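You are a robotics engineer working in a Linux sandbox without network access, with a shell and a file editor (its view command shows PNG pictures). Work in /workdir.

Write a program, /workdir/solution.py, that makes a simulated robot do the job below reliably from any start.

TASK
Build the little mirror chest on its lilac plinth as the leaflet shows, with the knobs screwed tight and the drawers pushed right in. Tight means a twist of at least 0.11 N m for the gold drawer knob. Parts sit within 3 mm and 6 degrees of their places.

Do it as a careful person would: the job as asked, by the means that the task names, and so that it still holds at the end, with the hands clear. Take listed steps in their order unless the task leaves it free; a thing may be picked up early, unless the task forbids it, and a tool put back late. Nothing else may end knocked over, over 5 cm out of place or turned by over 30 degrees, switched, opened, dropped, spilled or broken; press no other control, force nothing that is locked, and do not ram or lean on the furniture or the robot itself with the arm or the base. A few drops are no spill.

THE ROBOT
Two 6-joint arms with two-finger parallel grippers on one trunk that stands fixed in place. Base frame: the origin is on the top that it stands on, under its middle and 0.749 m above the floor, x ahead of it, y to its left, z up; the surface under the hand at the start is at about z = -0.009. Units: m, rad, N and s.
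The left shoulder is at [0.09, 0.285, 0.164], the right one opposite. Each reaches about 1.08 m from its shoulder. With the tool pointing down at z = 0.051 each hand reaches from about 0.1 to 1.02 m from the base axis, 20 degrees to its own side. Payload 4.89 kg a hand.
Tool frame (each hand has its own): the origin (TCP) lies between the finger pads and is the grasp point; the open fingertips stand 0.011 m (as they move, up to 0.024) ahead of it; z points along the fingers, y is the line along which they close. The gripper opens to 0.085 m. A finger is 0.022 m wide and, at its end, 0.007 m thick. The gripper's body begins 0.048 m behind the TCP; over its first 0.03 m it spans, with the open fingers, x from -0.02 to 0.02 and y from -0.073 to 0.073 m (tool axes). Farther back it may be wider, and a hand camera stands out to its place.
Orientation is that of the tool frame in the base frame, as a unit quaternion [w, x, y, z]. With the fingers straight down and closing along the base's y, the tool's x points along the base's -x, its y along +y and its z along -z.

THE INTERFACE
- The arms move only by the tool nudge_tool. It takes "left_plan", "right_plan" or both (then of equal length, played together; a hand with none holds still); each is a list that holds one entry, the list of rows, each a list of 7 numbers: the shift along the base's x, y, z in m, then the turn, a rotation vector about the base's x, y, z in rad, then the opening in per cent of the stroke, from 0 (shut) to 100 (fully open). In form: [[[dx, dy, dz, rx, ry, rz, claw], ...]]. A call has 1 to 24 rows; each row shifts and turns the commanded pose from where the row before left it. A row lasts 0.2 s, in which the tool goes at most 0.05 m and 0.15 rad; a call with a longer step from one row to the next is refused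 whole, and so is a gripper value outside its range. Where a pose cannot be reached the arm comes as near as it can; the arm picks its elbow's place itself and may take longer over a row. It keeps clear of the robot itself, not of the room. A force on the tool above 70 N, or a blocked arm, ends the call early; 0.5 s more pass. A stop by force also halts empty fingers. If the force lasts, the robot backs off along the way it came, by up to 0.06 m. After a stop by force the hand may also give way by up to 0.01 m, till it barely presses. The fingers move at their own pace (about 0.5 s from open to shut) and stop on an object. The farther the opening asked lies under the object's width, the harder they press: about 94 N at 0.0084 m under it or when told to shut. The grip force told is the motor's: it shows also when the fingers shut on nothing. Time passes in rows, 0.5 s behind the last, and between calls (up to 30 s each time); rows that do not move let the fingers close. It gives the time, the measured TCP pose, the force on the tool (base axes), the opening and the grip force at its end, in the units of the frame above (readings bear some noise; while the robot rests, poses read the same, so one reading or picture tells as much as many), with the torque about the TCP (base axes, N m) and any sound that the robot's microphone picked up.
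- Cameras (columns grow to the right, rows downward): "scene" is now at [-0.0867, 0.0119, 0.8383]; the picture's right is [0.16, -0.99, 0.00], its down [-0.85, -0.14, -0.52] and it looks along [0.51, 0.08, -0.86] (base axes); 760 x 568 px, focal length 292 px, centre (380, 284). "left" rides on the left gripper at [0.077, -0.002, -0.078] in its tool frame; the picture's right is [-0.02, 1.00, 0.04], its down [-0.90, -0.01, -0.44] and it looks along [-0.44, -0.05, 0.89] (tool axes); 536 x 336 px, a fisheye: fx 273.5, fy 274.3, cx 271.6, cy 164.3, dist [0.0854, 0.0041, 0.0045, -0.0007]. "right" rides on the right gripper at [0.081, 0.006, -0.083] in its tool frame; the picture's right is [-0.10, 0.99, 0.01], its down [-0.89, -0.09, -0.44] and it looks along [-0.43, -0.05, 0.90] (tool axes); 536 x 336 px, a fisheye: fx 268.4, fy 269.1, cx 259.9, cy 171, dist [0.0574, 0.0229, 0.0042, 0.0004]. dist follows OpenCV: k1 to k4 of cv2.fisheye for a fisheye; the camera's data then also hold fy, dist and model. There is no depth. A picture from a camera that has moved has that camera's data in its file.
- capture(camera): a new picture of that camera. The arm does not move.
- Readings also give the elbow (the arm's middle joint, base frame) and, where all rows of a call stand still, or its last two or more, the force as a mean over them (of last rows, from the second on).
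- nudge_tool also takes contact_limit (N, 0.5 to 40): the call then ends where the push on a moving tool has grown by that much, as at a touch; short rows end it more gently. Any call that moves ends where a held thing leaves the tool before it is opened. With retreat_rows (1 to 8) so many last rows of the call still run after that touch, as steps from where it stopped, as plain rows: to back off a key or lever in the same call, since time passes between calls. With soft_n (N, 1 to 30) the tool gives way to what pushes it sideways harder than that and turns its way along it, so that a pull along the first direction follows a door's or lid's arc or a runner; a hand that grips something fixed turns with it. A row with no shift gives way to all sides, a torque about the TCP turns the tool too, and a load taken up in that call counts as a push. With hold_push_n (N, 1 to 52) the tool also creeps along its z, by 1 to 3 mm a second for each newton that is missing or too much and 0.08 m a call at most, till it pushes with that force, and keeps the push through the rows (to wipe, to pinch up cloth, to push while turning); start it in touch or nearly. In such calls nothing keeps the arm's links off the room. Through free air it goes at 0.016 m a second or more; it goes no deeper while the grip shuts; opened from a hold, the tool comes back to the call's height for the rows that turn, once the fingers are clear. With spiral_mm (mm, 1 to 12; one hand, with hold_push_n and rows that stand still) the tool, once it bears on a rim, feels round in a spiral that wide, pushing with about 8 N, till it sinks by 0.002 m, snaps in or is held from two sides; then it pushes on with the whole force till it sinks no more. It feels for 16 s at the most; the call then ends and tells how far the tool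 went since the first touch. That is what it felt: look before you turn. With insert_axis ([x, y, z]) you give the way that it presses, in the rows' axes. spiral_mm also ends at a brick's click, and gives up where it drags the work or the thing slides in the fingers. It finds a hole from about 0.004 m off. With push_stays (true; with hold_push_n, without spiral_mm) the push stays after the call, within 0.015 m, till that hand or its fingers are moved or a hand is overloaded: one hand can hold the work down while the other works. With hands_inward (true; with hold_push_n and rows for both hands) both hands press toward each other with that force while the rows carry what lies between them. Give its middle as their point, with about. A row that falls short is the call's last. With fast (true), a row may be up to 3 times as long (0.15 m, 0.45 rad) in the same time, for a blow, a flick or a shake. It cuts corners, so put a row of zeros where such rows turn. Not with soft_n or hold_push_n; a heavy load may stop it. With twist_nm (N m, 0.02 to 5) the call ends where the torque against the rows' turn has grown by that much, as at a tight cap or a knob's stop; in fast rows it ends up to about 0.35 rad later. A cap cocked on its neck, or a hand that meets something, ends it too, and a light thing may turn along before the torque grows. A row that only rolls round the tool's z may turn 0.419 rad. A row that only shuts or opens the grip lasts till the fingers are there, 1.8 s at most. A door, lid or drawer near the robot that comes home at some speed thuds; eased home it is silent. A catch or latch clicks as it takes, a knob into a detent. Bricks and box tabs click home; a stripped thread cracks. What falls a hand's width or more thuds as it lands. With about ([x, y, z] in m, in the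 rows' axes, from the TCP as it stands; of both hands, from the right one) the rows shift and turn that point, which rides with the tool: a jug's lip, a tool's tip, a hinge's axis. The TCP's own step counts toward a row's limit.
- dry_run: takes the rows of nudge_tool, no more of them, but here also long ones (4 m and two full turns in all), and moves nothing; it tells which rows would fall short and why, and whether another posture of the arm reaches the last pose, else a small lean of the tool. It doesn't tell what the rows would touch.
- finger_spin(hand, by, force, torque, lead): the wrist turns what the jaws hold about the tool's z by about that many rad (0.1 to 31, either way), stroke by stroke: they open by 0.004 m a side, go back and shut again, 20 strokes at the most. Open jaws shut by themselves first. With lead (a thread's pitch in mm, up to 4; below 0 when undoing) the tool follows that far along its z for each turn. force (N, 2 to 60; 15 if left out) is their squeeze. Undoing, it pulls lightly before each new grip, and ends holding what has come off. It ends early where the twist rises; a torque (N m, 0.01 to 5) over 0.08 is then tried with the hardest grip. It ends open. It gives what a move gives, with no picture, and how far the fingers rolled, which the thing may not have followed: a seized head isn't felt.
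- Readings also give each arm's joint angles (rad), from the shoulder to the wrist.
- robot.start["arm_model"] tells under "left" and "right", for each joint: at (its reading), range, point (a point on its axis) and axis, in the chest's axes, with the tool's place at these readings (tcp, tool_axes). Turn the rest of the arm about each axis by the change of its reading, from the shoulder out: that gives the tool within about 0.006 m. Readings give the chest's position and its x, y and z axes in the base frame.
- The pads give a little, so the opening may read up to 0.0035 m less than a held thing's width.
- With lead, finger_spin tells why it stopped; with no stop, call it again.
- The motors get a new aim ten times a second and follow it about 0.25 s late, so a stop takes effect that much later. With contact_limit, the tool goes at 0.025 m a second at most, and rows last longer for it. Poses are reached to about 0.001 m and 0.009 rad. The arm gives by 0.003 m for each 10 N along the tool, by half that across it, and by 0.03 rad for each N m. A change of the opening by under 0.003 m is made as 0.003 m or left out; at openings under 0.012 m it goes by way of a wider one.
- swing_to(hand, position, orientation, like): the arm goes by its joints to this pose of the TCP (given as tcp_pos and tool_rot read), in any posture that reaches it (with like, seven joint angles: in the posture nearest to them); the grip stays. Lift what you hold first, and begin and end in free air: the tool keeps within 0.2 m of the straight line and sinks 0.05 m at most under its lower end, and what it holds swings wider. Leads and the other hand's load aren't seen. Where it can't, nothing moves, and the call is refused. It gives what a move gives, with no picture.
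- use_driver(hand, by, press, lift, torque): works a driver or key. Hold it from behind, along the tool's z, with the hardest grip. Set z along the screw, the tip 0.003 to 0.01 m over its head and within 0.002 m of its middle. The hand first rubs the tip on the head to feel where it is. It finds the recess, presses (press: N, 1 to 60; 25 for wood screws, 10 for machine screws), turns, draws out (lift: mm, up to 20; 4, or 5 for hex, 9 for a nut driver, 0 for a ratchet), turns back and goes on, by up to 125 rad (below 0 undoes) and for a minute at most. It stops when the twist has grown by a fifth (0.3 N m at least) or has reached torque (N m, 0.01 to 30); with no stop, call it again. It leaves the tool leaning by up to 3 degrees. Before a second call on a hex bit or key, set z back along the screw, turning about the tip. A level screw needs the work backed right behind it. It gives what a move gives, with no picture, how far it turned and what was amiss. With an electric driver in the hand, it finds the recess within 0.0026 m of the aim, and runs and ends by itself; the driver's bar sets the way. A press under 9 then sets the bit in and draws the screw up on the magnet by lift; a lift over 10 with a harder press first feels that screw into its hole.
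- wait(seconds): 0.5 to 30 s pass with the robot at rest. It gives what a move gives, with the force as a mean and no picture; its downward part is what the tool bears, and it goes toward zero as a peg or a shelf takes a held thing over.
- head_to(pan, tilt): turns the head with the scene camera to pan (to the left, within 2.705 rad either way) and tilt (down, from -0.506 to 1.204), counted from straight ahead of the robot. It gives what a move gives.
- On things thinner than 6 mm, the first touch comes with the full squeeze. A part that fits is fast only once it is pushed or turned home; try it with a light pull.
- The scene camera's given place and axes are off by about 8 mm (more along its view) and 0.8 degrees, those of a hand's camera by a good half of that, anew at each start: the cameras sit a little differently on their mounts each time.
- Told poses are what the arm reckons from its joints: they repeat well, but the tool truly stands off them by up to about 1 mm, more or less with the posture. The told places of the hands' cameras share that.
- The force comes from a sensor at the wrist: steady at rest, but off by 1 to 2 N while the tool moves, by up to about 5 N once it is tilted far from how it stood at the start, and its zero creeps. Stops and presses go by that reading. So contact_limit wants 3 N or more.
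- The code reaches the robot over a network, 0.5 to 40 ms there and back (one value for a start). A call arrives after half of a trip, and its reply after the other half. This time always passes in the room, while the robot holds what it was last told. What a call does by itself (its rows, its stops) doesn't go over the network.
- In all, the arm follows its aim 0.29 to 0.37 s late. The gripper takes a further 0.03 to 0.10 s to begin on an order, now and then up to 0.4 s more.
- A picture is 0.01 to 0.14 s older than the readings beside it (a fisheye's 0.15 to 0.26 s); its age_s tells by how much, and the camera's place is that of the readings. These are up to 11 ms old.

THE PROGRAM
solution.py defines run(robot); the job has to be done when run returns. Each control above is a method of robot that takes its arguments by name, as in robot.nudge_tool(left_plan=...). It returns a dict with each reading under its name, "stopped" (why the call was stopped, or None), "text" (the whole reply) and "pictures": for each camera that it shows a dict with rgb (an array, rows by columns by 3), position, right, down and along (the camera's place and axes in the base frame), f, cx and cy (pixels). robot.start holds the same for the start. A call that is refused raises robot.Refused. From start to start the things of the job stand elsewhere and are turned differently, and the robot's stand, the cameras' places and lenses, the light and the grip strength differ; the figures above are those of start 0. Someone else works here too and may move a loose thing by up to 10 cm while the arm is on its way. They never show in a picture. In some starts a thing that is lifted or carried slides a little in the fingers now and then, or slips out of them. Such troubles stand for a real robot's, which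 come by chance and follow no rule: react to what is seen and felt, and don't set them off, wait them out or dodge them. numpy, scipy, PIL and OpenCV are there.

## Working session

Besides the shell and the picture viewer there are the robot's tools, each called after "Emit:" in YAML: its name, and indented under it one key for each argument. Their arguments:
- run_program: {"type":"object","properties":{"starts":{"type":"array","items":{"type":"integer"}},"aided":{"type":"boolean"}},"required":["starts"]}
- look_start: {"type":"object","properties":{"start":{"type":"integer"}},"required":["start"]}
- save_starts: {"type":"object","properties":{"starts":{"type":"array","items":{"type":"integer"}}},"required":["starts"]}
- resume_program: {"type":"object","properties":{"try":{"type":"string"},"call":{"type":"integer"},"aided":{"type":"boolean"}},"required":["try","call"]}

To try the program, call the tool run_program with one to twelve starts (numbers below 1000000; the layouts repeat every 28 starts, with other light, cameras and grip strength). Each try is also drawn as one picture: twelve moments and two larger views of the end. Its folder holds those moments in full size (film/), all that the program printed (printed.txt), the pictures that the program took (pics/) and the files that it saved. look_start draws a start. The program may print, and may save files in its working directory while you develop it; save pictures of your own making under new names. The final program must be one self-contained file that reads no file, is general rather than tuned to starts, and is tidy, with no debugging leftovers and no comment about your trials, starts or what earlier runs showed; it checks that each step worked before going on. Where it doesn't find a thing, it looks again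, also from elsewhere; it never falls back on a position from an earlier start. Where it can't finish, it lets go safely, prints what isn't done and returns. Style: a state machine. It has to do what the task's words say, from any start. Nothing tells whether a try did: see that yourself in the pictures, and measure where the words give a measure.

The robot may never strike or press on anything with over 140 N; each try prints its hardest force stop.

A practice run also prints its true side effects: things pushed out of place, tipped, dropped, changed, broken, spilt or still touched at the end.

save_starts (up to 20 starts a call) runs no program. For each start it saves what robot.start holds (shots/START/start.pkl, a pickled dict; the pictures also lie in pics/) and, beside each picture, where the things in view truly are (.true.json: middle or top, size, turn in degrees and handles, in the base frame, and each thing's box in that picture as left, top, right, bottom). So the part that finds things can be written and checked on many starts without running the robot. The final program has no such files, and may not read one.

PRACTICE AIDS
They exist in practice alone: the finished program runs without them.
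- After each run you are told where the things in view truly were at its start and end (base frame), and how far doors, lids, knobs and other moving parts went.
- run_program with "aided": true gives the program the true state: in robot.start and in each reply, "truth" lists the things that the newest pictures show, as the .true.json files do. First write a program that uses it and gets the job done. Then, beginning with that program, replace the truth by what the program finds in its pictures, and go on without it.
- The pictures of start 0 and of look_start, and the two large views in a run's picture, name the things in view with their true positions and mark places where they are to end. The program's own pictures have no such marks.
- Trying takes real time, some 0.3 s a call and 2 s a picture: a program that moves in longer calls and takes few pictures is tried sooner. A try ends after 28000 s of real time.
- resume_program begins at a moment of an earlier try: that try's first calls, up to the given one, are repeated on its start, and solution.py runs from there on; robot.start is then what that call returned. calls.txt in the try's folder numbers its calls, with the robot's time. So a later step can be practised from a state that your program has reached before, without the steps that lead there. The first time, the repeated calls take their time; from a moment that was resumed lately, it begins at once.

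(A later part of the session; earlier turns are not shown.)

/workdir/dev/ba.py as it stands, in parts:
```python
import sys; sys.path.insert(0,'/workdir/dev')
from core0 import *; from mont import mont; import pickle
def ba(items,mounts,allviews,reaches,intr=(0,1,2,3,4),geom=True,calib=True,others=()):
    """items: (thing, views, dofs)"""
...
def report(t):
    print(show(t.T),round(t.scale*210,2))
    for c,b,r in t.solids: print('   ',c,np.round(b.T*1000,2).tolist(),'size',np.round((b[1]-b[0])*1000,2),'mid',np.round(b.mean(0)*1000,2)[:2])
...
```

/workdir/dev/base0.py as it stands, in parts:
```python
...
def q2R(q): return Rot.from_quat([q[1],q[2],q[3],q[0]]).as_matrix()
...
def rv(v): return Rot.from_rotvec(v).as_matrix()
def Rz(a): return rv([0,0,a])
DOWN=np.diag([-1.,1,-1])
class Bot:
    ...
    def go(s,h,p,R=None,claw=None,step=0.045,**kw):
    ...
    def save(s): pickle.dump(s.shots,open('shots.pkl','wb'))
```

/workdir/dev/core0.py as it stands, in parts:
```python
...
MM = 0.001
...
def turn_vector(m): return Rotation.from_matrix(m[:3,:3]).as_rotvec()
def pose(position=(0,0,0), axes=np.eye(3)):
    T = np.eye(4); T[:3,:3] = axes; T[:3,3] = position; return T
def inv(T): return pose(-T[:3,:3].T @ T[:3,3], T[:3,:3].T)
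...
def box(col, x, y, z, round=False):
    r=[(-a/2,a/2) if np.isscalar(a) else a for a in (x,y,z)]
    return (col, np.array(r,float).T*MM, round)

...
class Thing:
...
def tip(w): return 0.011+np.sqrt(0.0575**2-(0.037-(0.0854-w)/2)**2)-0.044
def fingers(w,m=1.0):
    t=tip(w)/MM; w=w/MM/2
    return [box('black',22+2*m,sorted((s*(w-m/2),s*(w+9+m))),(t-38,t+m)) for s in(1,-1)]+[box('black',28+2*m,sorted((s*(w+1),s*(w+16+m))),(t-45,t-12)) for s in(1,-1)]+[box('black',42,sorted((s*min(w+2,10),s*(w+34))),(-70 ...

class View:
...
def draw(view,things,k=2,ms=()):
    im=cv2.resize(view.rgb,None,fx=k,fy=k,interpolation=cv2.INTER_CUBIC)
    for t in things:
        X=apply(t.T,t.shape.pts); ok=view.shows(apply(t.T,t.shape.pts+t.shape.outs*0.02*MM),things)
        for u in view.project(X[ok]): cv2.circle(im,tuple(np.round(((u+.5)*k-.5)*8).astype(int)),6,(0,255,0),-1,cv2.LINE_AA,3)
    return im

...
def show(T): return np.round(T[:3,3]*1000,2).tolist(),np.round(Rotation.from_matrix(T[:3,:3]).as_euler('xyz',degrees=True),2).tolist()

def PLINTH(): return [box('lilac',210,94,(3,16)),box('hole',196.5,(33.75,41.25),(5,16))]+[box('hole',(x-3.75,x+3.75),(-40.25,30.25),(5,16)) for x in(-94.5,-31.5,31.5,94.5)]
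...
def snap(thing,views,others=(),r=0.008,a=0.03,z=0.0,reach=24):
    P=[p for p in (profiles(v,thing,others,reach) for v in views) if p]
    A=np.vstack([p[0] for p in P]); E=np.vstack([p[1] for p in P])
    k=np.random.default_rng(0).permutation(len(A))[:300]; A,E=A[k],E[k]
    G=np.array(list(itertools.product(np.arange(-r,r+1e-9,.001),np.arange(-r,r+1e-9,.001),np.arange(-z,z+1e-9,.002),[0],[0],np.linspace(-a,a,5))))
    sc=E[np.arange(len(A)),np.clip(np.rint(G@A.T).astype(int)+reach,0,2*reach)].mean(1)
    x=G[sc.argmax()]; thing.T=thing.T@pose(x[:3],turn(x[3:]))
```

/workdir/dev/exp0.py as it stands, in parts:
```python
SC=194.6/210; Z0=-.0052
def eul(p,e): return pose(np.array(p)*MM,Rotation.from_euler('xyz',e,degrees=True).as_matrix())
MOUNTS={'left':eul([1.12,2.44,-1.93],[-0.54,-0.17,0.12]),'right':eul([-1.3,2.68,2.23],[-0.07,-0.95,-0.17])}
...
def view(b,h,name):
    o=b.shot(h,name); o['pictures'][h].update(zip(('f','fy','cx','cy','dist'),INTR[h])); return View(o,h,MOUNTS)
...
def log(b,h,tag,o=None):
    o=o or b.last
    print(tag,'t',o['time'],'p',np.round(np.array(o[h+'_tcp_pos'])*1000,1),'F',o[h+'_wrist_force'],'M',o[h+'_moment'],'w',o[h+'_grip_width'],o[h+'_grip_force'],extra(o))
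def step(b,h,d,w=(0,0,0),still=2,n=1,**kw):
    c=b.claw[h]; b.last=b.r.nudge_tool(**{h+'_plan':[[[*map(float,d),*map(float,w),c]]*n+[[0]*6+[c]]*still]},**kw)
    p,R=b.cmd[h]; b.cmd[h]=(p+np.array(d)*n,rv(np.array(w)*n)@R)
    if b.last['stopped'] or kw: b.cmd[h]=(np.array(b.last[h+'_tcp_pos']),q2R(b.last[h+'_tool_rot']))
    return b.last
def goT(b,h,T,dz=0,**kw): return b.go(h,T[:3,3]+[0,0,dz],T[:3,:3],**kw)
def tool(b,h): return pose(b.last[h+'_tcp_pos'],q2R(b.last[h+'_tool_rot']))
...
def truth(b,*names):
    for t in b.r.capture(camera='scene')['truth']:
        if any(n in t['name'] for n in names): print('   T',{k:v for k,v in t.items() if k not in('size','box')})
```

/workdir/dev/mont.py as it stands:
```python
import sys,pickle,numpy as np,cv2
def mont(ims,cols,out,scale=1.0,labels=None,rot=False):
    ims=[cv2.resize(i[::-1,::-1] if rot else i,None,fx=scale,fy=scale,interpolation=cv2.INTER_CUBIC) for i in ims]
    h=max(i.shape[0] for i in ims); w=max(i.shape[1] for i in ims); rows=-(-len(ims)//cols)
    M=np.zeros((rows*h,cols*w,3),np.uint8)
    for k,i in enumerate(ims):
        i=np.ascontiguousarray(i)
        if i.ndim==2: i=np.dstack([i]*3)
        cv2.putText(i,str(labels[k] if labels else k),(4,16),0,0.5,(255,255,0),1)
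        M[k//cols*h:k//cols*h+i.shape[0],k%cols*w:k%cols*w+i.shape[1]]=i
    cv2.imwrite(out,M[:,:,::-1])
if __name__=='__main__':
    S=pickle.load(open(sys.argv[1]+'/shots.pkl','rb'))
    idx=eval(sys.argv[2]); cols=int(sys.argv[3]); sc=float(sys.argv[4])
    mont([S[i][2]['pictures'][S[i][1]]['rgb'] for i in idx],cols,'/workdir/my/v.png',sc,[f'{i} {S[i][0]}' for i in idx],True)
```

Emit:
run_program:
  starts: [2]
  aided: true

```text
start 2: the program ran to its end; ended at 282 s after 220 calls; force stops 0; side effects: box top is still touched; picture: runs/008_start2/film.png
truly, at the start (base frame, m): lilac chest plinth middle [0.326, 0.119, 0.002], turned -90.0 degrees; short chest wall middle [0.299, 0.434, 0.026], turned 95.0 degrees; short chest wall middle [0.304, 0.383, 0.026], turned 95.0 degrees; short chest wall middle [0.309, 0.331, 0.026], turned 95.0 degrees; short chest wall middle [0.314, 0.279, 0.026], turned 95.0 degrees; long chest wall middle [0.382, 0.364, 0.026], turned 95.0 degrees; lilac chest top middle [0.515, 0.45, 0.007], turned 175.0 degrees; floral chest drawer middle [0.322, -0.08, 0.032], turned 87.0 degrees; floral chest drawer middle [0.316, -0.153, 0.032], turned -71.0 degrees; floral chest drawer middle [0.216, -0.277, 0.032], turned -4.0 degrees; grooved mirror post middle [0.45, -0.023, 0.042], turned -113.0 degrees; grooved mirror post middle [0.397, -0.201, 0.042], turned -12.0 degrees; acrylic mirror pane middle [0.423, -0.112, 0.033], turned 74.0 degrees; lilac heart rail middle [0.451, 0.295, 0.014], turned 92.0 degrees; gold drawer knob middle [0.173, 0.051, 0.003], turned 168.0 degrees; gold drawer knob middle [0.253, -0.135, 0.003], turned -154.0 degrees
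truly, at the end (base frame, m): lilac chest plinth middle [0.329, 0.117, 0.002], turned -91.0 degrees; short chest wall middle [0.326, 0.205, 0.03], turned 90.0 degrees; short chest wall middle [0.326, 0.146, 0.033], turned 89.0 degrees; short chest wall middle [0.324, 0.088, 0.03], turned 89.0 degrees; short chest wall middle [0.324, 0.029, 0.03], turned 89.0 degrees; long chest wall middle [0.364, 0.117, 0.03], turned 89.0 degrees; lilac chest top middle [0.329, 0.119, 0.097], turned -90.0 degrees; floral chest drawer middle [0.322, -0.08, 0.032], turned 87.0 degrees; floral chest drawer middle [0.316, -0.153, 0.032], turned -71.0 degrees; floral chest drawer middle [0.216, -0.277, 0.032], turned -4.0 degrees; grooved mirror post middle [0.45, -0.023, 0.042], turned -113.0 degrees; grooved mirror post middle [0.397, -0.201, 0.042], turned -12.0 degrees; acrylic mirror pane middle [0.423, -0.112, 0.033], turned 74.0 degrees; lilac heart rail middle [0.451, 0.295, 0.014], turned 92.0 degrees; gold drawer knob middle [0.173, 0.051, 0.003], turned 168.0 degrees; gold drawer knob middle [0.253, -0.135, 0.003], turned -154.0 degrees

at t 217.8 p [295.9 433.4  49.8] F [-0.6, -0.1, 0.7] M [-0.02, -0.08, -0.02] w 0.026 0.1 
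grip t 220.1 p [296.1 433.8  49.7] F [-0.9, -0.2, 1.1] M [-0.02, -0.11, 0.0] w 0.0065 52.1 
pull t 221.3 p [296.8 433.9  51.5] F [-1.2, -0.5, 0.1] M [0.01, -0.08, -0.02] w 0.0065 51.7 
up t 222.3 p [296.5 434.  130. ] F [-0.8, 0.0, -0.4] M [-0.02, -0.12, -0.01] w 0.0065 51.4 
hover t 226.7 p [321.  204.6  64.2] F [-0.6, -0.3, 0.2] M [0.03, -0.09, 0.02] w 0.0065 52.0 
plinth ([327.88, 117.3, -5.21], [-0.0, 0.0, -89.83]) in hand ([0.51, -0.37, -2.18], [3.53, -0.56, 0.69]) rel ([0.57, 1.61, 8.0], [3.53, -0.91, 0.4]) tool err ([0.06, 1.99, 10.18], [0.0, -0.34, -0.28])
 in t 229.2 p [322.9 206.9  61.1] F [-0.8, -0.3, 0.5] M [0.03, -0.09, 0.0] w 0.0065 51.9 
 in t 230.4 p [322.9 206.9  61.1] F [-0.8, -0.2, 0.5] M [0.01, -0.09, 0.02] w 0.0065 51.8 
 in t 231.6 p [323.  206.6  59.8] F [-1.1, -0.1, 2.1] M [0.03, -0.06, -0.01] w 0.0065 51.9 
 in t 232.8 p [323.  206.6  59.8] F [-1.6, 0.3, 4.1] M [0.0, -0.07, 0.0] w 0.0065 51.9 
 in t 234.0 p [323.1 206.6  59.8] F [-2.0, 0.5, 6.9] M [0.0, -0.04, 0.01] w 0.0065 51.8 
 in t 235.2 p [323.1 206.5  59.8] F [-3.0, 0.7, 9.9] M [0.02, -0.05, 0.0] w 0.0065 51.6 
 in t 236.4 p [323.2 206.5  59.8] F [-3.7, 1.0, 12.6] M [0.04, -0.03, 0.0] w 0.0065 51.5 
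 in t 237.7 p [323.4 206.4  59.8] F [-4.4, 1.3, 15.5] M [0.04, 0.01, 0.0] w 0.0065 51.9 
 in t 238.9 p [323.5 206.4  59.8] F [-5.1, 1.4, 18.7] M [0.05, 0.02, 0.02] w 0.0065 52.5 
 in t 240.1 p [323.7 206.4  59.7] F [-5.7, 1.5, 21.5] M [0.09, 0.05, 0.0] w 0.0065 51.5 
 in t 241.3 p [323.9 206.3  59.7] F [-6.5, 1.8, 24.5] M [0.07, 0.05, 0.0] w 0.0065 51.8 
 in t 242.5 p [324.  206.5  59.7] F [-3.8, 0.1, 26.2] M [-0.04, 0.13, -0.02] w 0.0065 51.9 
 in t 243.8 p [324.1 206.2  59.7] F [-4.3, 1.7, 29.3] M [0.12, 0.18, 0.0] w 0.0065 51.3 
 in t 245.0 p [324.3 206.3  59.3] F [-4.9, 0.0, 31.9] M [0.04, 0.22, -0.01] w 0.0065 51.2 
spiral t 250.5 p [323.2 205.4  53.1] F [-1.0, -0.4, 1.2] M [0.04, -0.1, -0.01] w 0.0065 52.1 the left tool went since the first touch: [-0.0006, -0.0012, -0.0065] | stopped in row 3 (left hand): it sank and bears again, or is held from two sides; the commanded pose is now the measured one
plinth ([328.86, 117.72, -5.21], [-0.0, 0.0, -90.46]) rel ([-87.03, -6.17, 9.42], [1.07, 0.8, -179.8])
grip top t 261.4 p [511.7 431.4  28.4] F [-0.8, -0.1, 0.9] M [0.0, -0.16, 0.0] w 0.0223 52.0 
up t 264.2 p [511.8 431.2 228.2] F [-1.0, -0.1, -1.8] M [-0.01, -0.14, -0.01] w 0.0223 52.3
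```

```bash
cd /workdir; cut -c1-230 runs/008_start2/printed.txt | sed 's/, /,/g; s/  */ /g' | head -125
```

```text
at t 6.3 p [380.2 364.1 51.3] F [0.4,0.6,0.4] M [-0.1,0.06,0.01] w 0.0251 0.0 
grip t 8.5 p [380.4 364.1 52.1] F [0.4,0.4,0.0] M [-0.05,0.06,0.0] w 0.0065 52.2 
pull t 9.7 p [380.2 364. 53.8] F [-0.3,0.2,0.1] M [-0.02,-0.02,-0.01] w 0.0065 51.4 
up t 10.7 p [380.9 364.1 132.2] F [-0.4,-0.2,-0.9] M [0.01,-0.07,-0.01] w 0.0065 51.5 
hover t 15.1 p [359. 120.7 66.7] F [0.1,0.0,0.4] M [-0.01,0.01,-0.01] w 0.0065 51.4 
plinth ([325.63,119.63,-5.21],[-0.0,-0.0,-89.52]) in hand ([-0.09,0.23,1.5],[-0.21,4.3,0.08]) rel ([0.63,1.68,14.18],[-0.13,4.38,0.26]) tool err ([0.72,1.45,12.68],[0.08,0.08,0.17])
 in t 17.6 p [361. 120.1 65. ] F [-1.2,1.5,2.7] M [-0.16,0.01,-0.05] w 0.0065 51.1 
 in t 18.8 p [361.2 120.5 64.6] F [-1.3,2.5,4.8] M [-0.27,0.03,-0.07] w 0.0065 51.8 
 in t 20.0 p [361.2 120.6 63.6] F [-1.5,3.4,6.4] M [-0.36,-0.03,-0.09] w 0.0065 52.1 
 in t 21.2 p [361.6 120.4 61.9] F [-0.8,-0.4,2.5] M [0.3,-0.02,-0.01] w 0.0065 52.2 
 in t 22.5 p [361.7 120. 61. ] F [-0.9,-0.9,4.8] M [0.33,0.02,0.01] w 0.0065 51.5 
 in t 23.7 p [361.7 120. 60.8] F [-1.0,-1.0,5.6] M [0.39,0.03,0.0] w 0.0065 51.9 
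 in t 24.9 p [361.9 119.7 59.7] F [-0.8,-1.4,6.1] M [0.37,0.03,0.04] w 0.0065 51.5 
 in t 26.1 p [361.7 119.8 59.7] F [0.5,0.3,8.5] M [0.37,-0.02,0.04] w 0.0065 51.3 
 in t 27.3 p [361.9 119.8 59.7] F [-1.9,0.5,11.8] M [0.33,0.1,-0.01] w 0.0065 52.0 
 in t 28.6 p [361.8 119.8 59.7] F [-0.6,1.0,14.1] M [0.34,0.04,0.02] w 0.0065 52.1 
 in t 29.8 p [362.1 119.8 59.7] F [-3.5,1.4,17.4] M [0.3,0.11,0.0] w 0.0065 51.5 
 in t 31.0 p [361.9 119.7 59.7] F [-2.3,2.1,19.3] M [0.28,0.0,-0.01] w 0.0065 51.8 
 in t 32.2 p [362. 119.7 59.7] F [-2.4,2.4,22.3] M [0.29,0.04,-0.01] w 0.0065 52.5 
 in t 33.4 p [362. 119.7 59.7] F [-3.0,2.8,24.7] M [0.28,0.05,-0.02] w 0.0065 51.8 
 in t 34.6 p [362. 119.6 59.6] F [-3.8,3.4,27.8] M [0.24,0.06,-0.01] w 0.0065 51.7 
 in t 35.9 p [362.1 119.5 59.6] F [-4.5,4.0,30.4] M [0.2,0.08,-0.02] w 0.0065 52.0 
 in t 37.1 p [362.1 119.5 59.6] F [-4.9,4.1,33.2] M [0.22,0.12,-0.02] w 0.0065 52.0 
spiral t 55.1 p [362.2 116.6 57.2] F [2.5,1.3,8.2] M [-0.08,-0.15,-0.24] w 0.0065 51.8 the left tool went since the first touch: [0.0004,-0.003,-0.0023]
relax t 57.5 p [361.4 116.5 57.2] F [2.0,2.1,6.2] M [-0.04,-0.16,0.11] w 0.0065 51.5 
 drag t 58.7 p [360.9 117.5 57.3] F [0.4,-2.8,6.7] M [0.27,-0.05,0.04] w 0.0065 51.8 
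 drag t 59.9 p [360.2 119. 57.2] F [0.4,-3.7,5.6] M [-0.14,-0.05,0.02] w 0.0065 52.1 
 drag t 61.1 p [360.5 121.4 57.2] F [-0.1,-2.5,5.2] M [-0.51,0.02,0.04] w 0.0065 51.8 
 lift t 62.4 p [360.2 122.6 57. ] F [-0.1,-0.7,0.5] M [-0.1,-0.01,0.06] w 0.0065 51.9 
 lift t 63.6 p [360.3 122.6 58.6] F [0.4,0.1,0.0] M [-0.03,0.02,0.02] w 0.0065 52.0 
 lift t 64.8 p [360.2 122.6 60.7] F [-0.1,0.1,-0.4] M [-0.03,-0.01,0.03] w 0.0065 52.3 
 lift t 66.0 p [360.1 122.7 62.5] F [-0.3,-0.1,0.1] M [-0.01,-0.04,0.0] w 0.0065 51.8 
 lift t 67.2 p [360.1 122.6 64.7] F [-0.3,0.3,-0.3] M [-0.07,-0.02,-0.03] w 0.0065 51.7 
 lift t 68.4 p [360. 122.5 66.5] F [-0.2,0.2,-0.5] M [-0.07,-0.02,-0.01] w 0.0065 51.6 
 T {'name': 'lilac chest plinth','centre': [0.326,0.121,0.002],'yaw': -89.0,'tilt': 0,'foot_top_z': [-0.005,0.01]}
 T {'name': 'long chest wall','centre': [0.361,0.122,0.039],'yaw': 91.0,'tilt': 0,'foot_top_z': [0.012,0.066]}
back t 74.3 p [360.2 117.4 56.9] F [-4.5,7.9,23.8] M [-0.14,0.26,-0.08] w 0.0065 51.4 
plinth ([325.06,117.13,-5.21],[-0.0,0.0,-89.49]) rel ([-0.18,33.97,7.7],[0.89,0.27,-179.79])
at t 83.0 p [311.2 279.4 48.7] F [-0.3,0.2,0.4] M [-0.04,-0.03,0.02] w 0.026 0.0 
grip t 85.2 p [311.2 279.3 48.9] F [-0.2,-0.5,0.5] M [-0.02,-0.04,0.04] w 0.0065 52.0 
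pull t 86.4 p [311.2 279.3 50.9] F [0.0,0.2,-0.4] M [-0.04,-0.01,0.02] w 0.0065 51.9 
up t 87.5 p [311.2 279.2 129.4] F [-0.2,0.4,0.1] M [-0.09,-0.01,-0.01] w 0.0065 51.5 
hover t 91.8 p [319.8 29.5 64. ] F [-1.0,0.2,0.2] M [-0.04,-0.14,0.01] w 0.0065 51.6 
plinth ([325.2,117.07,-5.21],[-0.0,0.0,-89.56]) in hand ([0.14,1.67,3.96],[1.89,-0.18,-0.08]) rel ([0.38,3.01,13.94],[1.77,-0.41,-0.17]) tool err ([0.25,1.33,9.98],[-0.12,-0.23,-0.1])
 in t 94.3 p [320.7 29.6 60.9] F [-0.2,0.2,0.1] M [-0.04,-0.02,0.0] w 0.0065 50.8 
 in t 95.5 p [320.8 29.7 59.8] F [-0.3,-0.2,0.3] M [0.02,-0.04,-0.02] w 0.0065 51.5 
 in t 96.7 p [320.7 29.6 58.7] F [-0.5,-0.2,0.3] M [0.02,-0.09,-0.01] w 0.0065 51.4 
 in t 98.0 p [320.7 29.6 58.2] F [-0.4,-0.4,1.9] M [0.0,-0.05,-0.01] w 0.0065 51.9 
 in t 99.2 p [320.8 29.5 58.1] F [-0.8,-0.1,3.4] M [0.0,-0.05,0.01] w 0.0065 51.6 
 in t 100.4 p [320.8 29.4 58.1] F [-1.6,0.1,6.0] M [0.05,-0.05,0.04] w 0.0065 51.5 
 in t 101.6 p [320.7 29.3 58. ] F [-2.4,0.7,8.5] M [0.04,-0.09,0.05] w 0.0065 51.8 
 in t 102.8 p [320.3 29.2 57.6] F [-3.6,1.1,10.5] M [-0.01,-0.2,0.02] w 0.0065 51.9 
 in t 104.0 p [320.2 29. 57.5] F [-6.6,1.3,14.2] M [0.05,-0.18,0.03] w 0.0065 52.0 
 in t 105.3 p [320.5 29.3 52.7] F [-0.2,0.0,1.1] M [0.03,-0.04,0.02] w 0.0065 51.1 
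 in t 106.5 p [320.6 29.3 52.7] F [-0.6,0.3,3.4] M [0.02,0.0,0.02] w 0.0065 51.9 
 in t 107.7 p [320.6 29.2 52.7] F [-1.2,0.8,6.1] M [0.04,0.04,0.02] w 0.0065 51.8 
 in t 108.9 p [320.7 29.1 52.6] F [-1.7,1.3,8.7] M [0.05,0.06,0.03] w 0.0065 51.9 
 in t 110.1 p [320.7 29. 52.6] F [-2.1,1.6,11.4] M [0.08,0.09,0.03] w 0.0065 51.4 
 in t 111.3 p [320.8 28.9 52.6] F [-2.8,2.1,14.1] M [0.1,0.06,0.02] w 0.0065 51.8 
 in t 112.6 p [320.9 29. 52.6] F [-3.3,0.2,16.5] M [0.02,0.09,0.03] w 0.0065 51.0 
 in t 113.8 p [321. 28.8 52.6] F [-4.3,3.0,19.4] M [0.11,0.09,0.06] w 0.0065 51.5 
 in t 115.0 p [321. 28.9 52.6] F [-4.6,1.2,21.9] M [0.05,0.12,0.07] w 0.0065 51.8 
 in t 116.2 p [321.1 29. 52.5] F [-5.1,1.3,24.5] M [0.07,0.12,0.05] w 0.0065 51.9 
 in t 117.4 p [321.1 29. 52.5] F [-5.7,1.6,27.2] M [0.09,0.11,0.08] w 0.0065 51.6 
 in t 118.6 p [321.2 28.9 52.5] F [-6.5,2.1,29.8] M [0.12,0.12,0.08] w 0.0065 51.9 
 in t 119.9 p [321.2 28.9 52.5] F [-6.8,2.5,32.3] M [0.11,0.15,0.07] w 0.0065 50.9 
plinth ([326.24,117.08,-5.21],[-0.0,0.0,-89.57]) rel ([87.75,-6.12,9.68],[-0.19,-0.55,-179.58])
at t 129.4 p [306.2 330.5 49.2] F [-0.3,-0.2,0.2] M [0.01,-0.04,0.0] w 0.026 0.0 
grip t 131.7 p [306.3 330.5 49.3] F [-0.1,0.0,0.3] M [-0.02,-0.04,0.01] w 0.0065 51.7 
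pull t 132.9 p [306.6 330.5 51.3] F [-0.2,0.2,0.3] M [-0.04,-0.03,0.0] w 0.0065 51.7 
up t 133.9 p [306.2 330.6 128.8] F [-0.2,0.1,-0.3] M [-0.04,-0.04,-0.02] w 0.0065 52.0 
hover t 138.4 p [320.2 87.5 63.6] F [-0.9,0.3,0.4] M [-0.05,-0.1,-0.01] w 0.0065 51.8 
plinth ([325.85,117.22,-5.21],[-0.0,0.0,-89.54]) in hand ([0.7,0.31,0.12],[1.44,-0.82,-0.05]) rel ([0.52,1.55,9.7],[1.44,-1.16,-0.4]) tool err ([-0.18,1.25,9.58],[-0.0,-0.34,-0.34])
 in t 140.9 p [321.2 88.5 61.2] F [-0.4,0.5,0.5] M [-0.08,-0.06,0.0] w 0.0065 52.3 
 in t 142.1 p [321.3 88.8 60.2] F [-0.7,0.0,0.8] M [-0.03,-0.1,0.01] w 0.0065 52.0 
 in t 143.3 p [321.3 88.8 59.5] F [-0.8,0.3,2.3] M [-0.05,-0.1,0.01] w 0.0065 51.5 
 in t 144.6 p [321.3 88.8 59.5] F [-1.4,0.3,4.1] M [-0.02,-0.11,0.01] w 0.0065 51.8 
 in t 145.8 p [321.4 88.7 59.5] F [-2.0,0.7,6.8] M [0.01,-0.1,0.01] w 0.0065 52.2 
 in t 147.0 p [321.5 88.6 59.5] F [-2.4,1.1,9.4] M [0.02,-0.05,0.01] w 0.0065 51.7 
 in t 148.2 p [321.6 88.5 59.5] F [-3.0,1.4,12.3] M [0.05,-0.02,0.02] w 0.0065 51.5 
 in t 149.4 p [321.8 88.4 59.4] F [-3.8,2.3,14.7] M [0.03,0.03,0.02] w 0.0065 52.0 
 in t 150.7 p [321.8 88.3 59.4] F [-5.0,2.6,17.7] M [0.1,0.06,0.02] w 0.0065 52.0 
 in t 151.9 p [321.3 88.1 59.2] F [-6.7,1.9,19.8] M [0.05,-0.16,0.18] w 0.0065 51.9 
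 in t 153.1 p [321.1 87.8 59. ] F [-7.4,2.5,22.3] M [0.02,-0.19,0.2] w 0.0065 51.2 
 in t 154.3 p [320.9 87.9 58.8] F [-7.2,0.8,25.1] M [-0.04,-0.13,0.2] w 0.0065 51.7 
 in t 155.5 p [319.3 87.5 55.2] F [-12.8,-0.3,19.0] M [-0.03,-0.21,0.07] w 0.0065 51.7 
 in t 156.7 p [321.3 88. 52.8] F [-2.3,-0.2,14.7] M [-0.07,0.35,0.03] w 0.0065 51.4 
 in t 157.9 p [321.7 87.9 52.2] F [-1.8,-0.4,13.9] M [-0.02,0.29,0.02] w 0.0065 51.7 
 in t 159.2 p [322. 87.6 51.8] F [-3.4,2.4,17.3] M [0.01,0.21,0.02] w 0.0065 51.6 
 in t 160.4 p [321.9 87.7 51.7] F [-1.0,0.8,17.3] M [-0.08,0.16,0.01] w 0.0065 51.2 
 in t 161.6 p [321.9 87.7 51.7] F [-1.5,0.7,20.1] M [-0.06,0.17,0.01] w 0.0065 52.3 
 in t 162.8 p [321.9 87.7 51.7] F [-2.3,1.0,22.9] M [-0.04,0.14,0.01] w 0.0065 51.8 
 in t 164.0 p [321.9 87.7 51.7] F [-2.8,1.3,25.7] M [0.0,0.14,0.02] w 0.0065 51.8 
 in t 165.2 p [321.9 87.6 51.7] F [-3.7,1.8,28.6] M [-0.04,0.1,0.03] w 0.0065 51.9 
 in t 166.5 p [321.9 87.6 51.7] F [-4.2,2.0,31.2] M [0.0,0.11,0.03] w 0.0065 51.5 
plinth ([327.37,117.64,-5.21],[-0.0,0.0,-89.81]) rel ([29.17,-7.64,10.8],[1.34,-0.08,-179.86])
at t 175.9 p [301. 382.7 49.5] F [-0.3,0.2,0.6] M [-0.05,-0.02,0.01] w 0.026 0.0 
grip t 178.3 p [301. 382.6 49.5] F [-0.6,0.3,0.8] M [-0.03,-0.07,0.0] w 0.0065 51.7 
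pull t 179.6 p [301.3 382.4 51.6] F [-0.6,0.2,-0.1] M [-0.05,-0.09,-0.02] w 0.0065 51.5 
up t 180.6 p [301.1 382.5 129.8] F [-0.5,-0.3,0.2] M [-0.01,-0.06,0.0] w 0.0065 51.7 
hover t 185.1 p [320.7 147. 64.4] F [-0.7,0.1,0.3] M [-0.02,-0.09,0.02] w 0.0065 51.7 
plinth ([327.0,117.26,-5.21],[-0.0,0.0,-89.76]) in hand ([0.34,-0.1,-1.64],[2.57,-0.73,0.49]) rel ([1.13,1.45,8.73],[2.56,-0.96,0.25]) tool err ([0.78,1.55,10.38],[-0.0,-0.23,-0.24])
 in t 187.6 p [322.5 147. 61.5] F [-0.3,0.0,0.2] M [-0.04,-0.04,0.01] w 0.0065 51.8 
 in t 188.8 p [322.6 147. 60.5] F [-0.5,-0.3,0.2] M [0.01,-0.07,-0.02] w 0.0065 51.8 
 in t 190.0 p [322.6 147. 60.1] F [-0.6,0.0,2.4] M [-0.01,-0.1,-0.01] w 0.0065 51.6 
 in t 191.2 p [322.6 147. 60. ] F [-1.1,0.2,3.4] M [-0.02,-0.13,0.0] w 0.0065 51.7 
 in t 192.4 p [322.6 146.9 60. ] F [-2.1,0.5,6.2] M [-0.01,-0.17,0.0] w 0.0065 52.0 
 in t 193.7 p [322.5 146.8 59.6] F [-2.9,0.7,9.0] M [0.0,-0.18,0.01] w 0.0065 51.8 
 in t 194.9 p [322.7 146.7 59.5] F [-4.0,1.0,11.4] M [0.02,-0.27,0.02] w 0.0065 51.3 
 in t 196.1 p [322.9 146.6 59.5] F [-4.8,1.5,14.3] M [0.01,-0.31,0.03] w 0.0065 51.8 
 in t 197.3 p [323. 146.3 59.2] F [-3.4,1.4,16.2] M [0.05,-0.4,0.07] w 0.0065 51.7 
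 in t 198.5 p [322.6 146. 58.2] F [-5.0,1.8,15.7] M [0.03,-0.38,0.05] w 0.0065 51.5 
 in t 199.8 p [322.7 146.2 57.9] F [-6.1,-0.4,16.5] M [-0.04,-0.44,0.04] w 0.0065 51.5 
 in t 201.0 p [322.2 146.5 56.2] F [-6.0,-1.2,16.0] M [-0.01,-0.37,0.02] w 0.0065 51.8 
 in t 202.2 p [322.2 146.1 55.5] F [-7.4,1.4,17.7] M [0.02,-0.34,0.04] w 0.0065 52.0 
 in t 203.4 p [322.3 146.2 55.5] F [-6.4,-0.1,19.4] M [-0.05,-0.3,0.02] w 0.0065 52.1 
 in t 204.6 p [322.5 146.2 55.5] F [-7.0,-0.2,22.5] M [-0.03,-0.25,0.03] w 0.0065 51.4 
 in t 205.8 p [322.6 146.2 55.5] F [-7.6,0.2,25.2] M [-0.03,-0.2,0.02] w 0.0065 51.9 
 in t 207.1 p [322.7 146.2 55.5] F [-8.4,0.5,28.2] M [-0.01,-0.17,0.03] w 0.0065 52.2 
 in t 208.3 p [322.7 146. 55.4] F [-8.9,1.0,31.0] M [0.01,-0.11,0.03] w 0.0065 51.7 
plinth ([327.84,117.49,-5.21],[-0.0,0.0,-89.87]) rel ([-29.41,-8.13,11.65],[0.36,-0.76,179.51])
at t 217.8 p [295.9 433.4 49.8] F [-0.6,-0.1,0.7] M [-0.02,-0.08,-0.02] w 0.026 0.1 
grip t 220.1 p [296.1 433.8 49.7] F [-0.9,-0.2,1.1] M [-0.02,-0.11,0.0] w 0.0065 52.1 
pull t 221.3 p [296.8 433.9 51.5] F [-1.2,-0.5,0.1] M [0.01,-0.08,-0.02] w 0.0065 51.7 
up t 222.3 p [296.5 434. 130. ] F [-0.8,0.0,-0.4] M [-0.02,-0.12,-0.01] w 0.0065 51.4 
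```

```bash
cd /workdir
python3 -c "
import pickle
print([(i,s[0]) for i,s in enumerate(pickle.load(open('runs/008_start2/shots.pkl','rb')))])"; python3 dev/mont.py runs/008_start2 "[0,4,15,16,17,18]" 3 1.25
```

```text
[(0, 'hover'), (1, 'in'), (2, 'lifted'), (3, 'after'), (4, 'hover'), (5, 'in'), (6, 'after'), (7, 'hover'), (8, 'in'), (9, 'after'), (10, 'hover'), (11, 'in'), (12, 'after'), (13, 'hover'), (14, 'in'), (15, 'after'), (16, 'under'), (17, 'under'), (18, 'top hover')]
```

View /workdir/my/v.png

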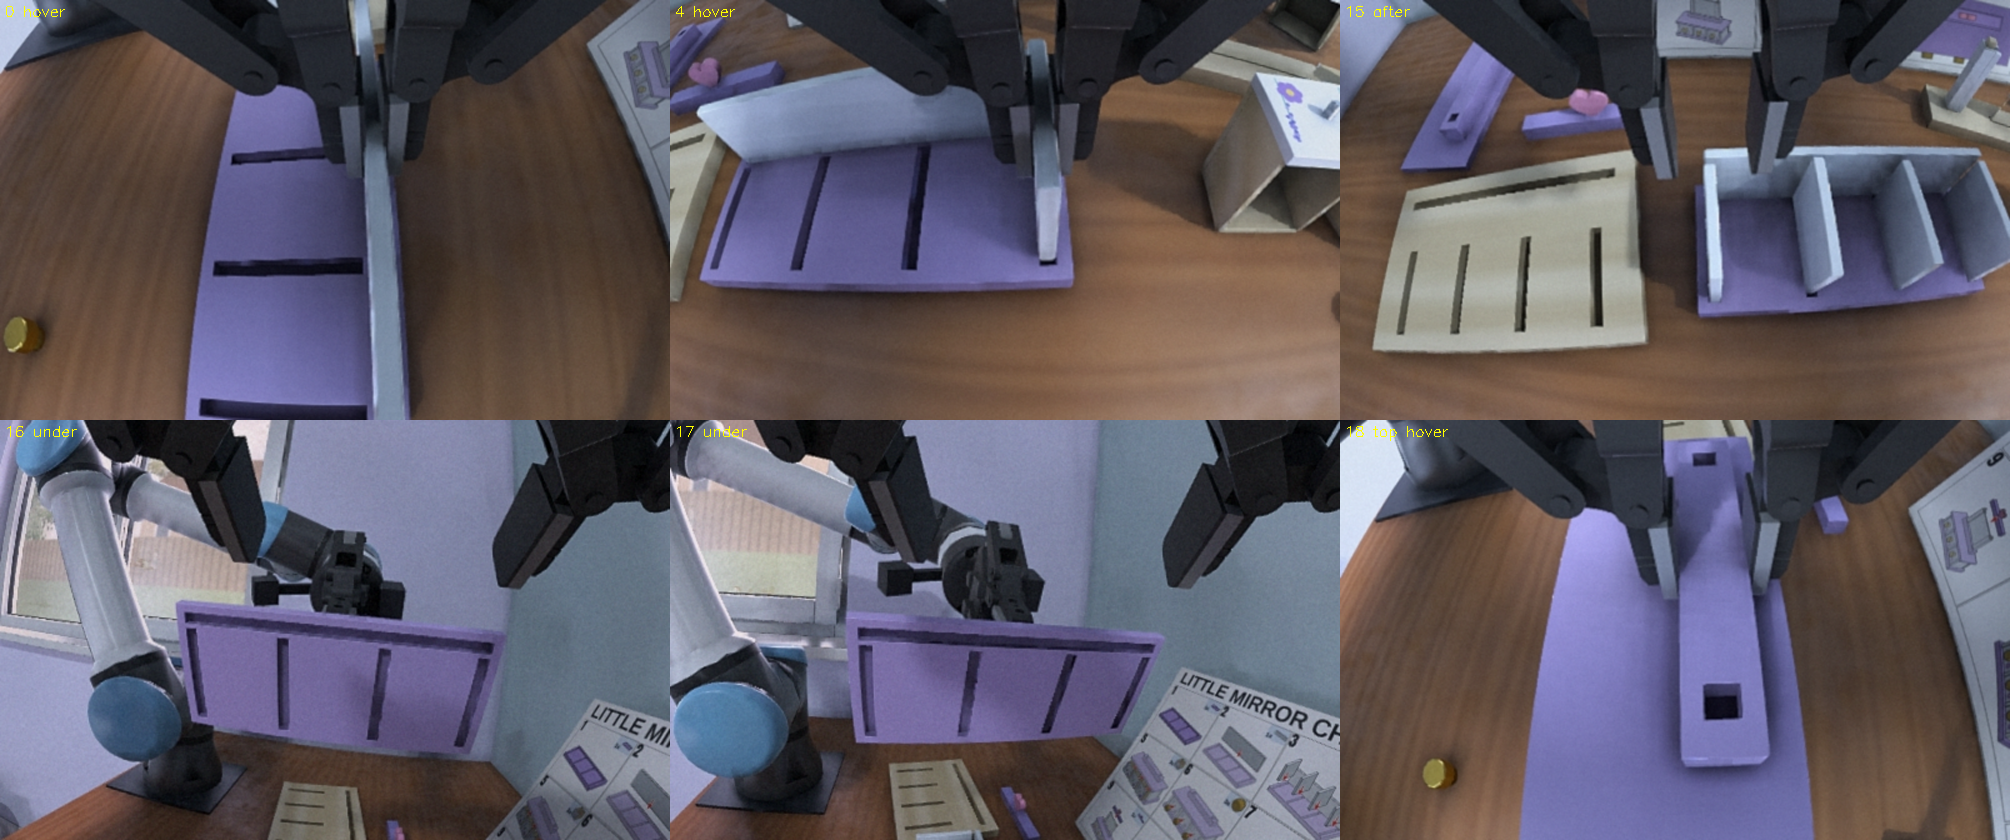

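```bash
cd /workdir; cat > dev/meas4.py <<'EOF'
import sys; sys.path.insert(0,'/workdir/dev')
from ba import *
from base0 import Rz,DOWN,rv,q2R
exec(open('/workdir/dev/exp0.py').read())
S=pickle.load(open('/workdir/runs/008_start2/shots.pkl','rb'))
V=[View(o,h,MOUNTS) for n,h,o in S]
o=S[16][2]; TL=pose(o['left_tcp_pos'],q2R(o['left_tool_rot']))
G=pose([0,20*SC*MM,8*SC*MM+.026],Rz(np.pi)@DOWN)
T=TL@inv(G)@pose([0,0,0],rv([0,np.pi,0]))@pose([0,0,-16*SC*MM])
sol=PLINTH(); sol[0][1][0,2]=.008
t=Thing(sol,SC,T); snap(t,V[16:18],r=.004,z=.004)
ba([(t,V[16:18],range(6))],MOUNTS,V,(4,3,3,2),geom=False,calib=False)
ba([(t,V[16:18],range(6))],MOUNTS,V,(3,3,2,2,2,2,2),geom=2,calib=False); report(t); print(show(inv(T)@t.T))
rk=Thing([box('wood',230,150,(0,14)),box('hole',198,(-59,-51),(5,14))]+[box('hole',(x-4,x+4),(-6,66),(5,14)) for x in(-84,-28,28,84)],SC,eul([331,359.1,-5.2],[0,0,95.4]))
snap(rk,[V[15]]); ba([(rk,[V[15]],(0,1,5))],MOUNTS,V,(8,8,6,6,4,4,3,3,2,2,2),geom=5,calib=False); report(rk)
hand=Thing(fingers(.0223,0)+[box('black',(66,100),34,(-108,-72)),box('black',(-66,-36),34,(-110,-80)),box('black',76,76,(-150,-75),True)],1,TL)
ims=[draw(v,[hand],4)[600:1000,900:1500] for v in V[16:18]]
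ims+=[cv2.resize((255*(v.rgb/255)**.5).astype(np.uint8),None,fx=4,fy=4,interpolation=cv2.INTER_CUBIC)[600:1000,900:1500] for v in V[16:18]]
for i in (4,15):
    v=V[i]; f=Thing(fingers(S[i][2]['left_grip_width'],0),1,v.tool); v.blind=[]; v.rgb=(255*(v.rgb/255)**.6).astype(np.uint8); ims.append(draw(v,[f],2)[272:,150:750])
mont(ims,3,'/workdir/my/v.png',1.1,rot=True)
EOF
python3 dev/meas4.py
```

```text
2 1150 support 0.84 rms 0.227 med 0.230
2 1150 support 0.85 rms 0.206 med 0.192
([351.61, 89.77, 277.26], [111.58, 0.19, -0.56]) 194.6
    lilac [[-105.06, 104.85], [-47.12, 46.74], [7.79, 16.0]] size [209.92  93.86   8.21] mid [-0.1  -0.19]
    hole [[-98.57, 98.48], [33.72, 41.55], [5.0, 16.0]] size [197.05   7.83  11.  ] mid [-0.05 37.63]
    hole [[-98.47, -90.79], [-40.37, 30.47], [5.0, 16.0]] size [ 7.68 70.84 11.  ] mid [-94.63  -4.95]
    hole [[-35.15, -27.52], [-40.43, 30.21], [5.0, 16.0]] size [ 7.62 70.63 11.  ] mid [-31.34  -5.11]
    hole [[27.81, 35.36], [-40.26, 30.54], [5.0, 16.0]] size [ 7.56 70.8  11.  ] mid [31.59 -4.86]
    hole [[90.68, 98.37], [-40.4, 30.35], [5.0, 16.0]] size [ 7.69 70.75 11.  ] mid [94.53 -5.02]
([2.03, 0.63, 0.02], [0.29, -0.72, 0.21])
2 655 support 0.94 rms 0.141 med 0.100
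([331.97, 359.48, -5.2], [-0.0, -0.0, 95.22]) 194.6
    wood [[-115.0, 115.67], [-73.41, 76.97], [13.19, 14.0]] size [230.67 150.38   0.81] mid [0.34 1.78]
    hole [[-98.92, 98.48], [-57.14, -48.63], [5.0, 14.0]] size [197.4    8.51   9.  ] mid [ -0.22 -52.88]
    hole [[-88.24, -79.83], [-6.66, 64.66], [5.0, 14.0]] size [ 8.41 71.32  9.  ] mid [-84.03  29.  ]
    hole [[-32.29, -23.79], [-6.63, 64.77], [5.0, 14.0]] size [ 8.5 71.4  9. ] mid [-28.04  29.07]
    hole [[23.6, 32.2], [-6.68, 64.68], [5.0, 14.0]] size [ 8.6  71.36  9.  ] mid [27.9 29. ]
    hole [[79.8, 88.33], [-6.76, 64.62], [5.0, 14.0]] size [ 8.53 71.38  9.  ] mid [84.07 28.93]
```

View /workdir/my/v.png

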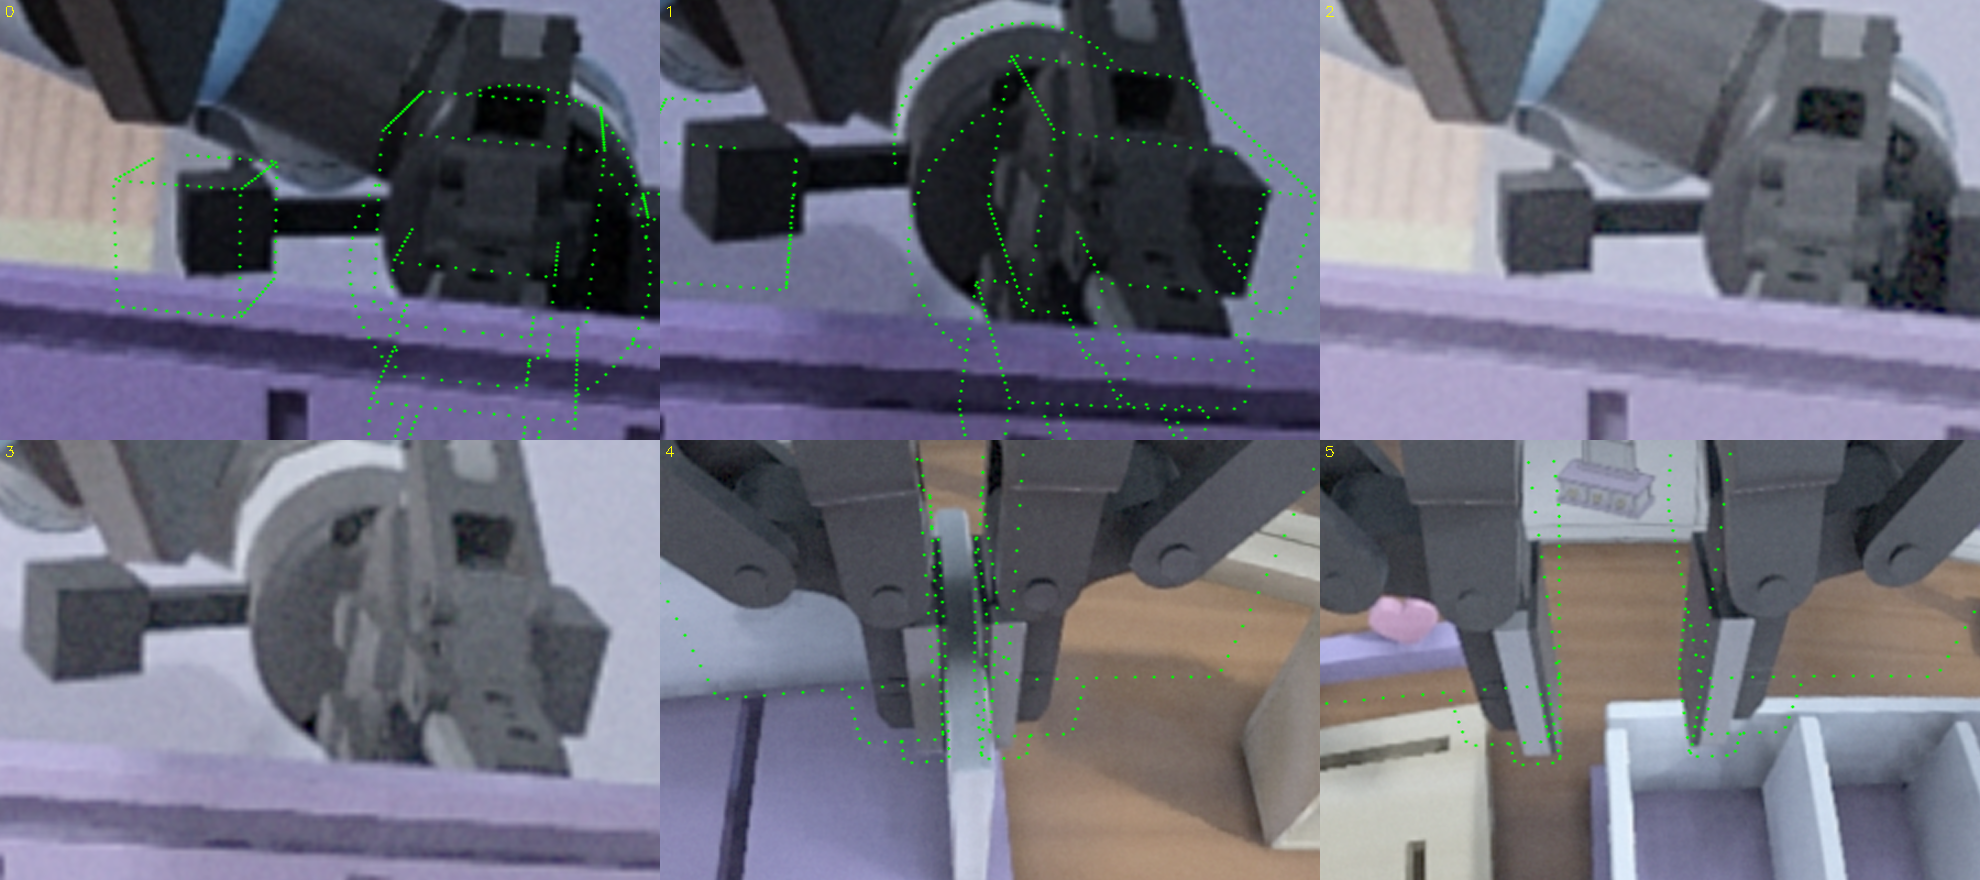

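```bash
cd /workdir
cat dev/base0.py dev/core0.py dev/exp0.py > solution.py; cat >> solution.py <<'EOF'
def servo(b,h,T,n=3):
    goT(b,h,T); step(b,h,(0,0,0))
    for k in range(n):
        E=tool(b,h); d=T[:3,3]-E[:3,3]; w=turn_vector(T[:3,:3]@E[:3,:3].T); print('   servo',np.round(d*1000,2),np.round(w*1000,1))
        if np.linalg.norm(d)<.00025: break
        step(b,h,d,w)
def run(robot):
    b=Bot(robot); h='right'
    b.go('left',[0.35,0.3,0.3])
    for kp,D,off in(((.17283,.05105),(.32208-.0005,-.07967),0.0),((.253,-.135),(.31529+.0005,-.1521),.0015)):
        G=pose([*kp,Z0+.005+tip(.019)],Rz(2.0)@DOWN)
        goT(b,h,G,.15,claw=45); servo(b,h,G); log(b,h,'at'); b.claw[h]=0; step(b,h,(0,0,0)); log(b,h,'grip'); goT(b,h,G,.15)
        G=pose([D[0]+off,D[1],G[2,3]+80*SC*MM+.002],G[:3,:3]); goT(b,h,G,.05); servo(b,h,G); log(b,h,'hover'); view(b,h,'hover'); f0=b.last[h+'_wrist_force'][2]
        print('stud top at tcp z',G[2,3]-.002,'face at',G[2,3]-.002-8*SC*MM)
        for k in range(14):
            step(b,h,(0,0,-.001)); log(b,h,' in')
            if b.last[h+'_wrist_force'][2]-f0>6: break
        tot=0; tight=False
        for stroke in range(7):
            m0=b.last[h+'_moment'][2]
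            for k in range(4):
                step(b,h,(0,0,-.00002),(0,0,-.1),n=10,twist_nm=.06); tot+=1; log(b,h,' turn %d yaw %.2f'%(tot,b.last[h+'_joint angles'][6]))
                if b.last['stopped']: tight=True; break
                if b.last[h+'_wrist_force'][2]-f0<4: step(b,h,(0,0,-.002))
            if tight: break
            b.claw[h]=35; step(b,h,(0,0,0)); b.go(h,tool(b,h)[:3,3],G[:3,:3]); b.claw[h]=0; step(b,h,(0,0,0)); step(b,h,(0,0,-.002))
        truth(b,'knob','floral')
        if off==0:
            step(b,h,(0,0,-.004),n=3)
            for k in range(16): step(b,h,(0,0,0),(0,0,-.05)); log(b,h,' tighten yaw %.2f'%b.last[h+'_joint angles'][6])
            step(b,h,(0,0,.004),n=3)
        b.claw[h]=45; step(b,h,(0,0,0)); goT(b,h,G,.05); view(b,h,'done')
    b.save()
EOF
```

```text
(no output)
```

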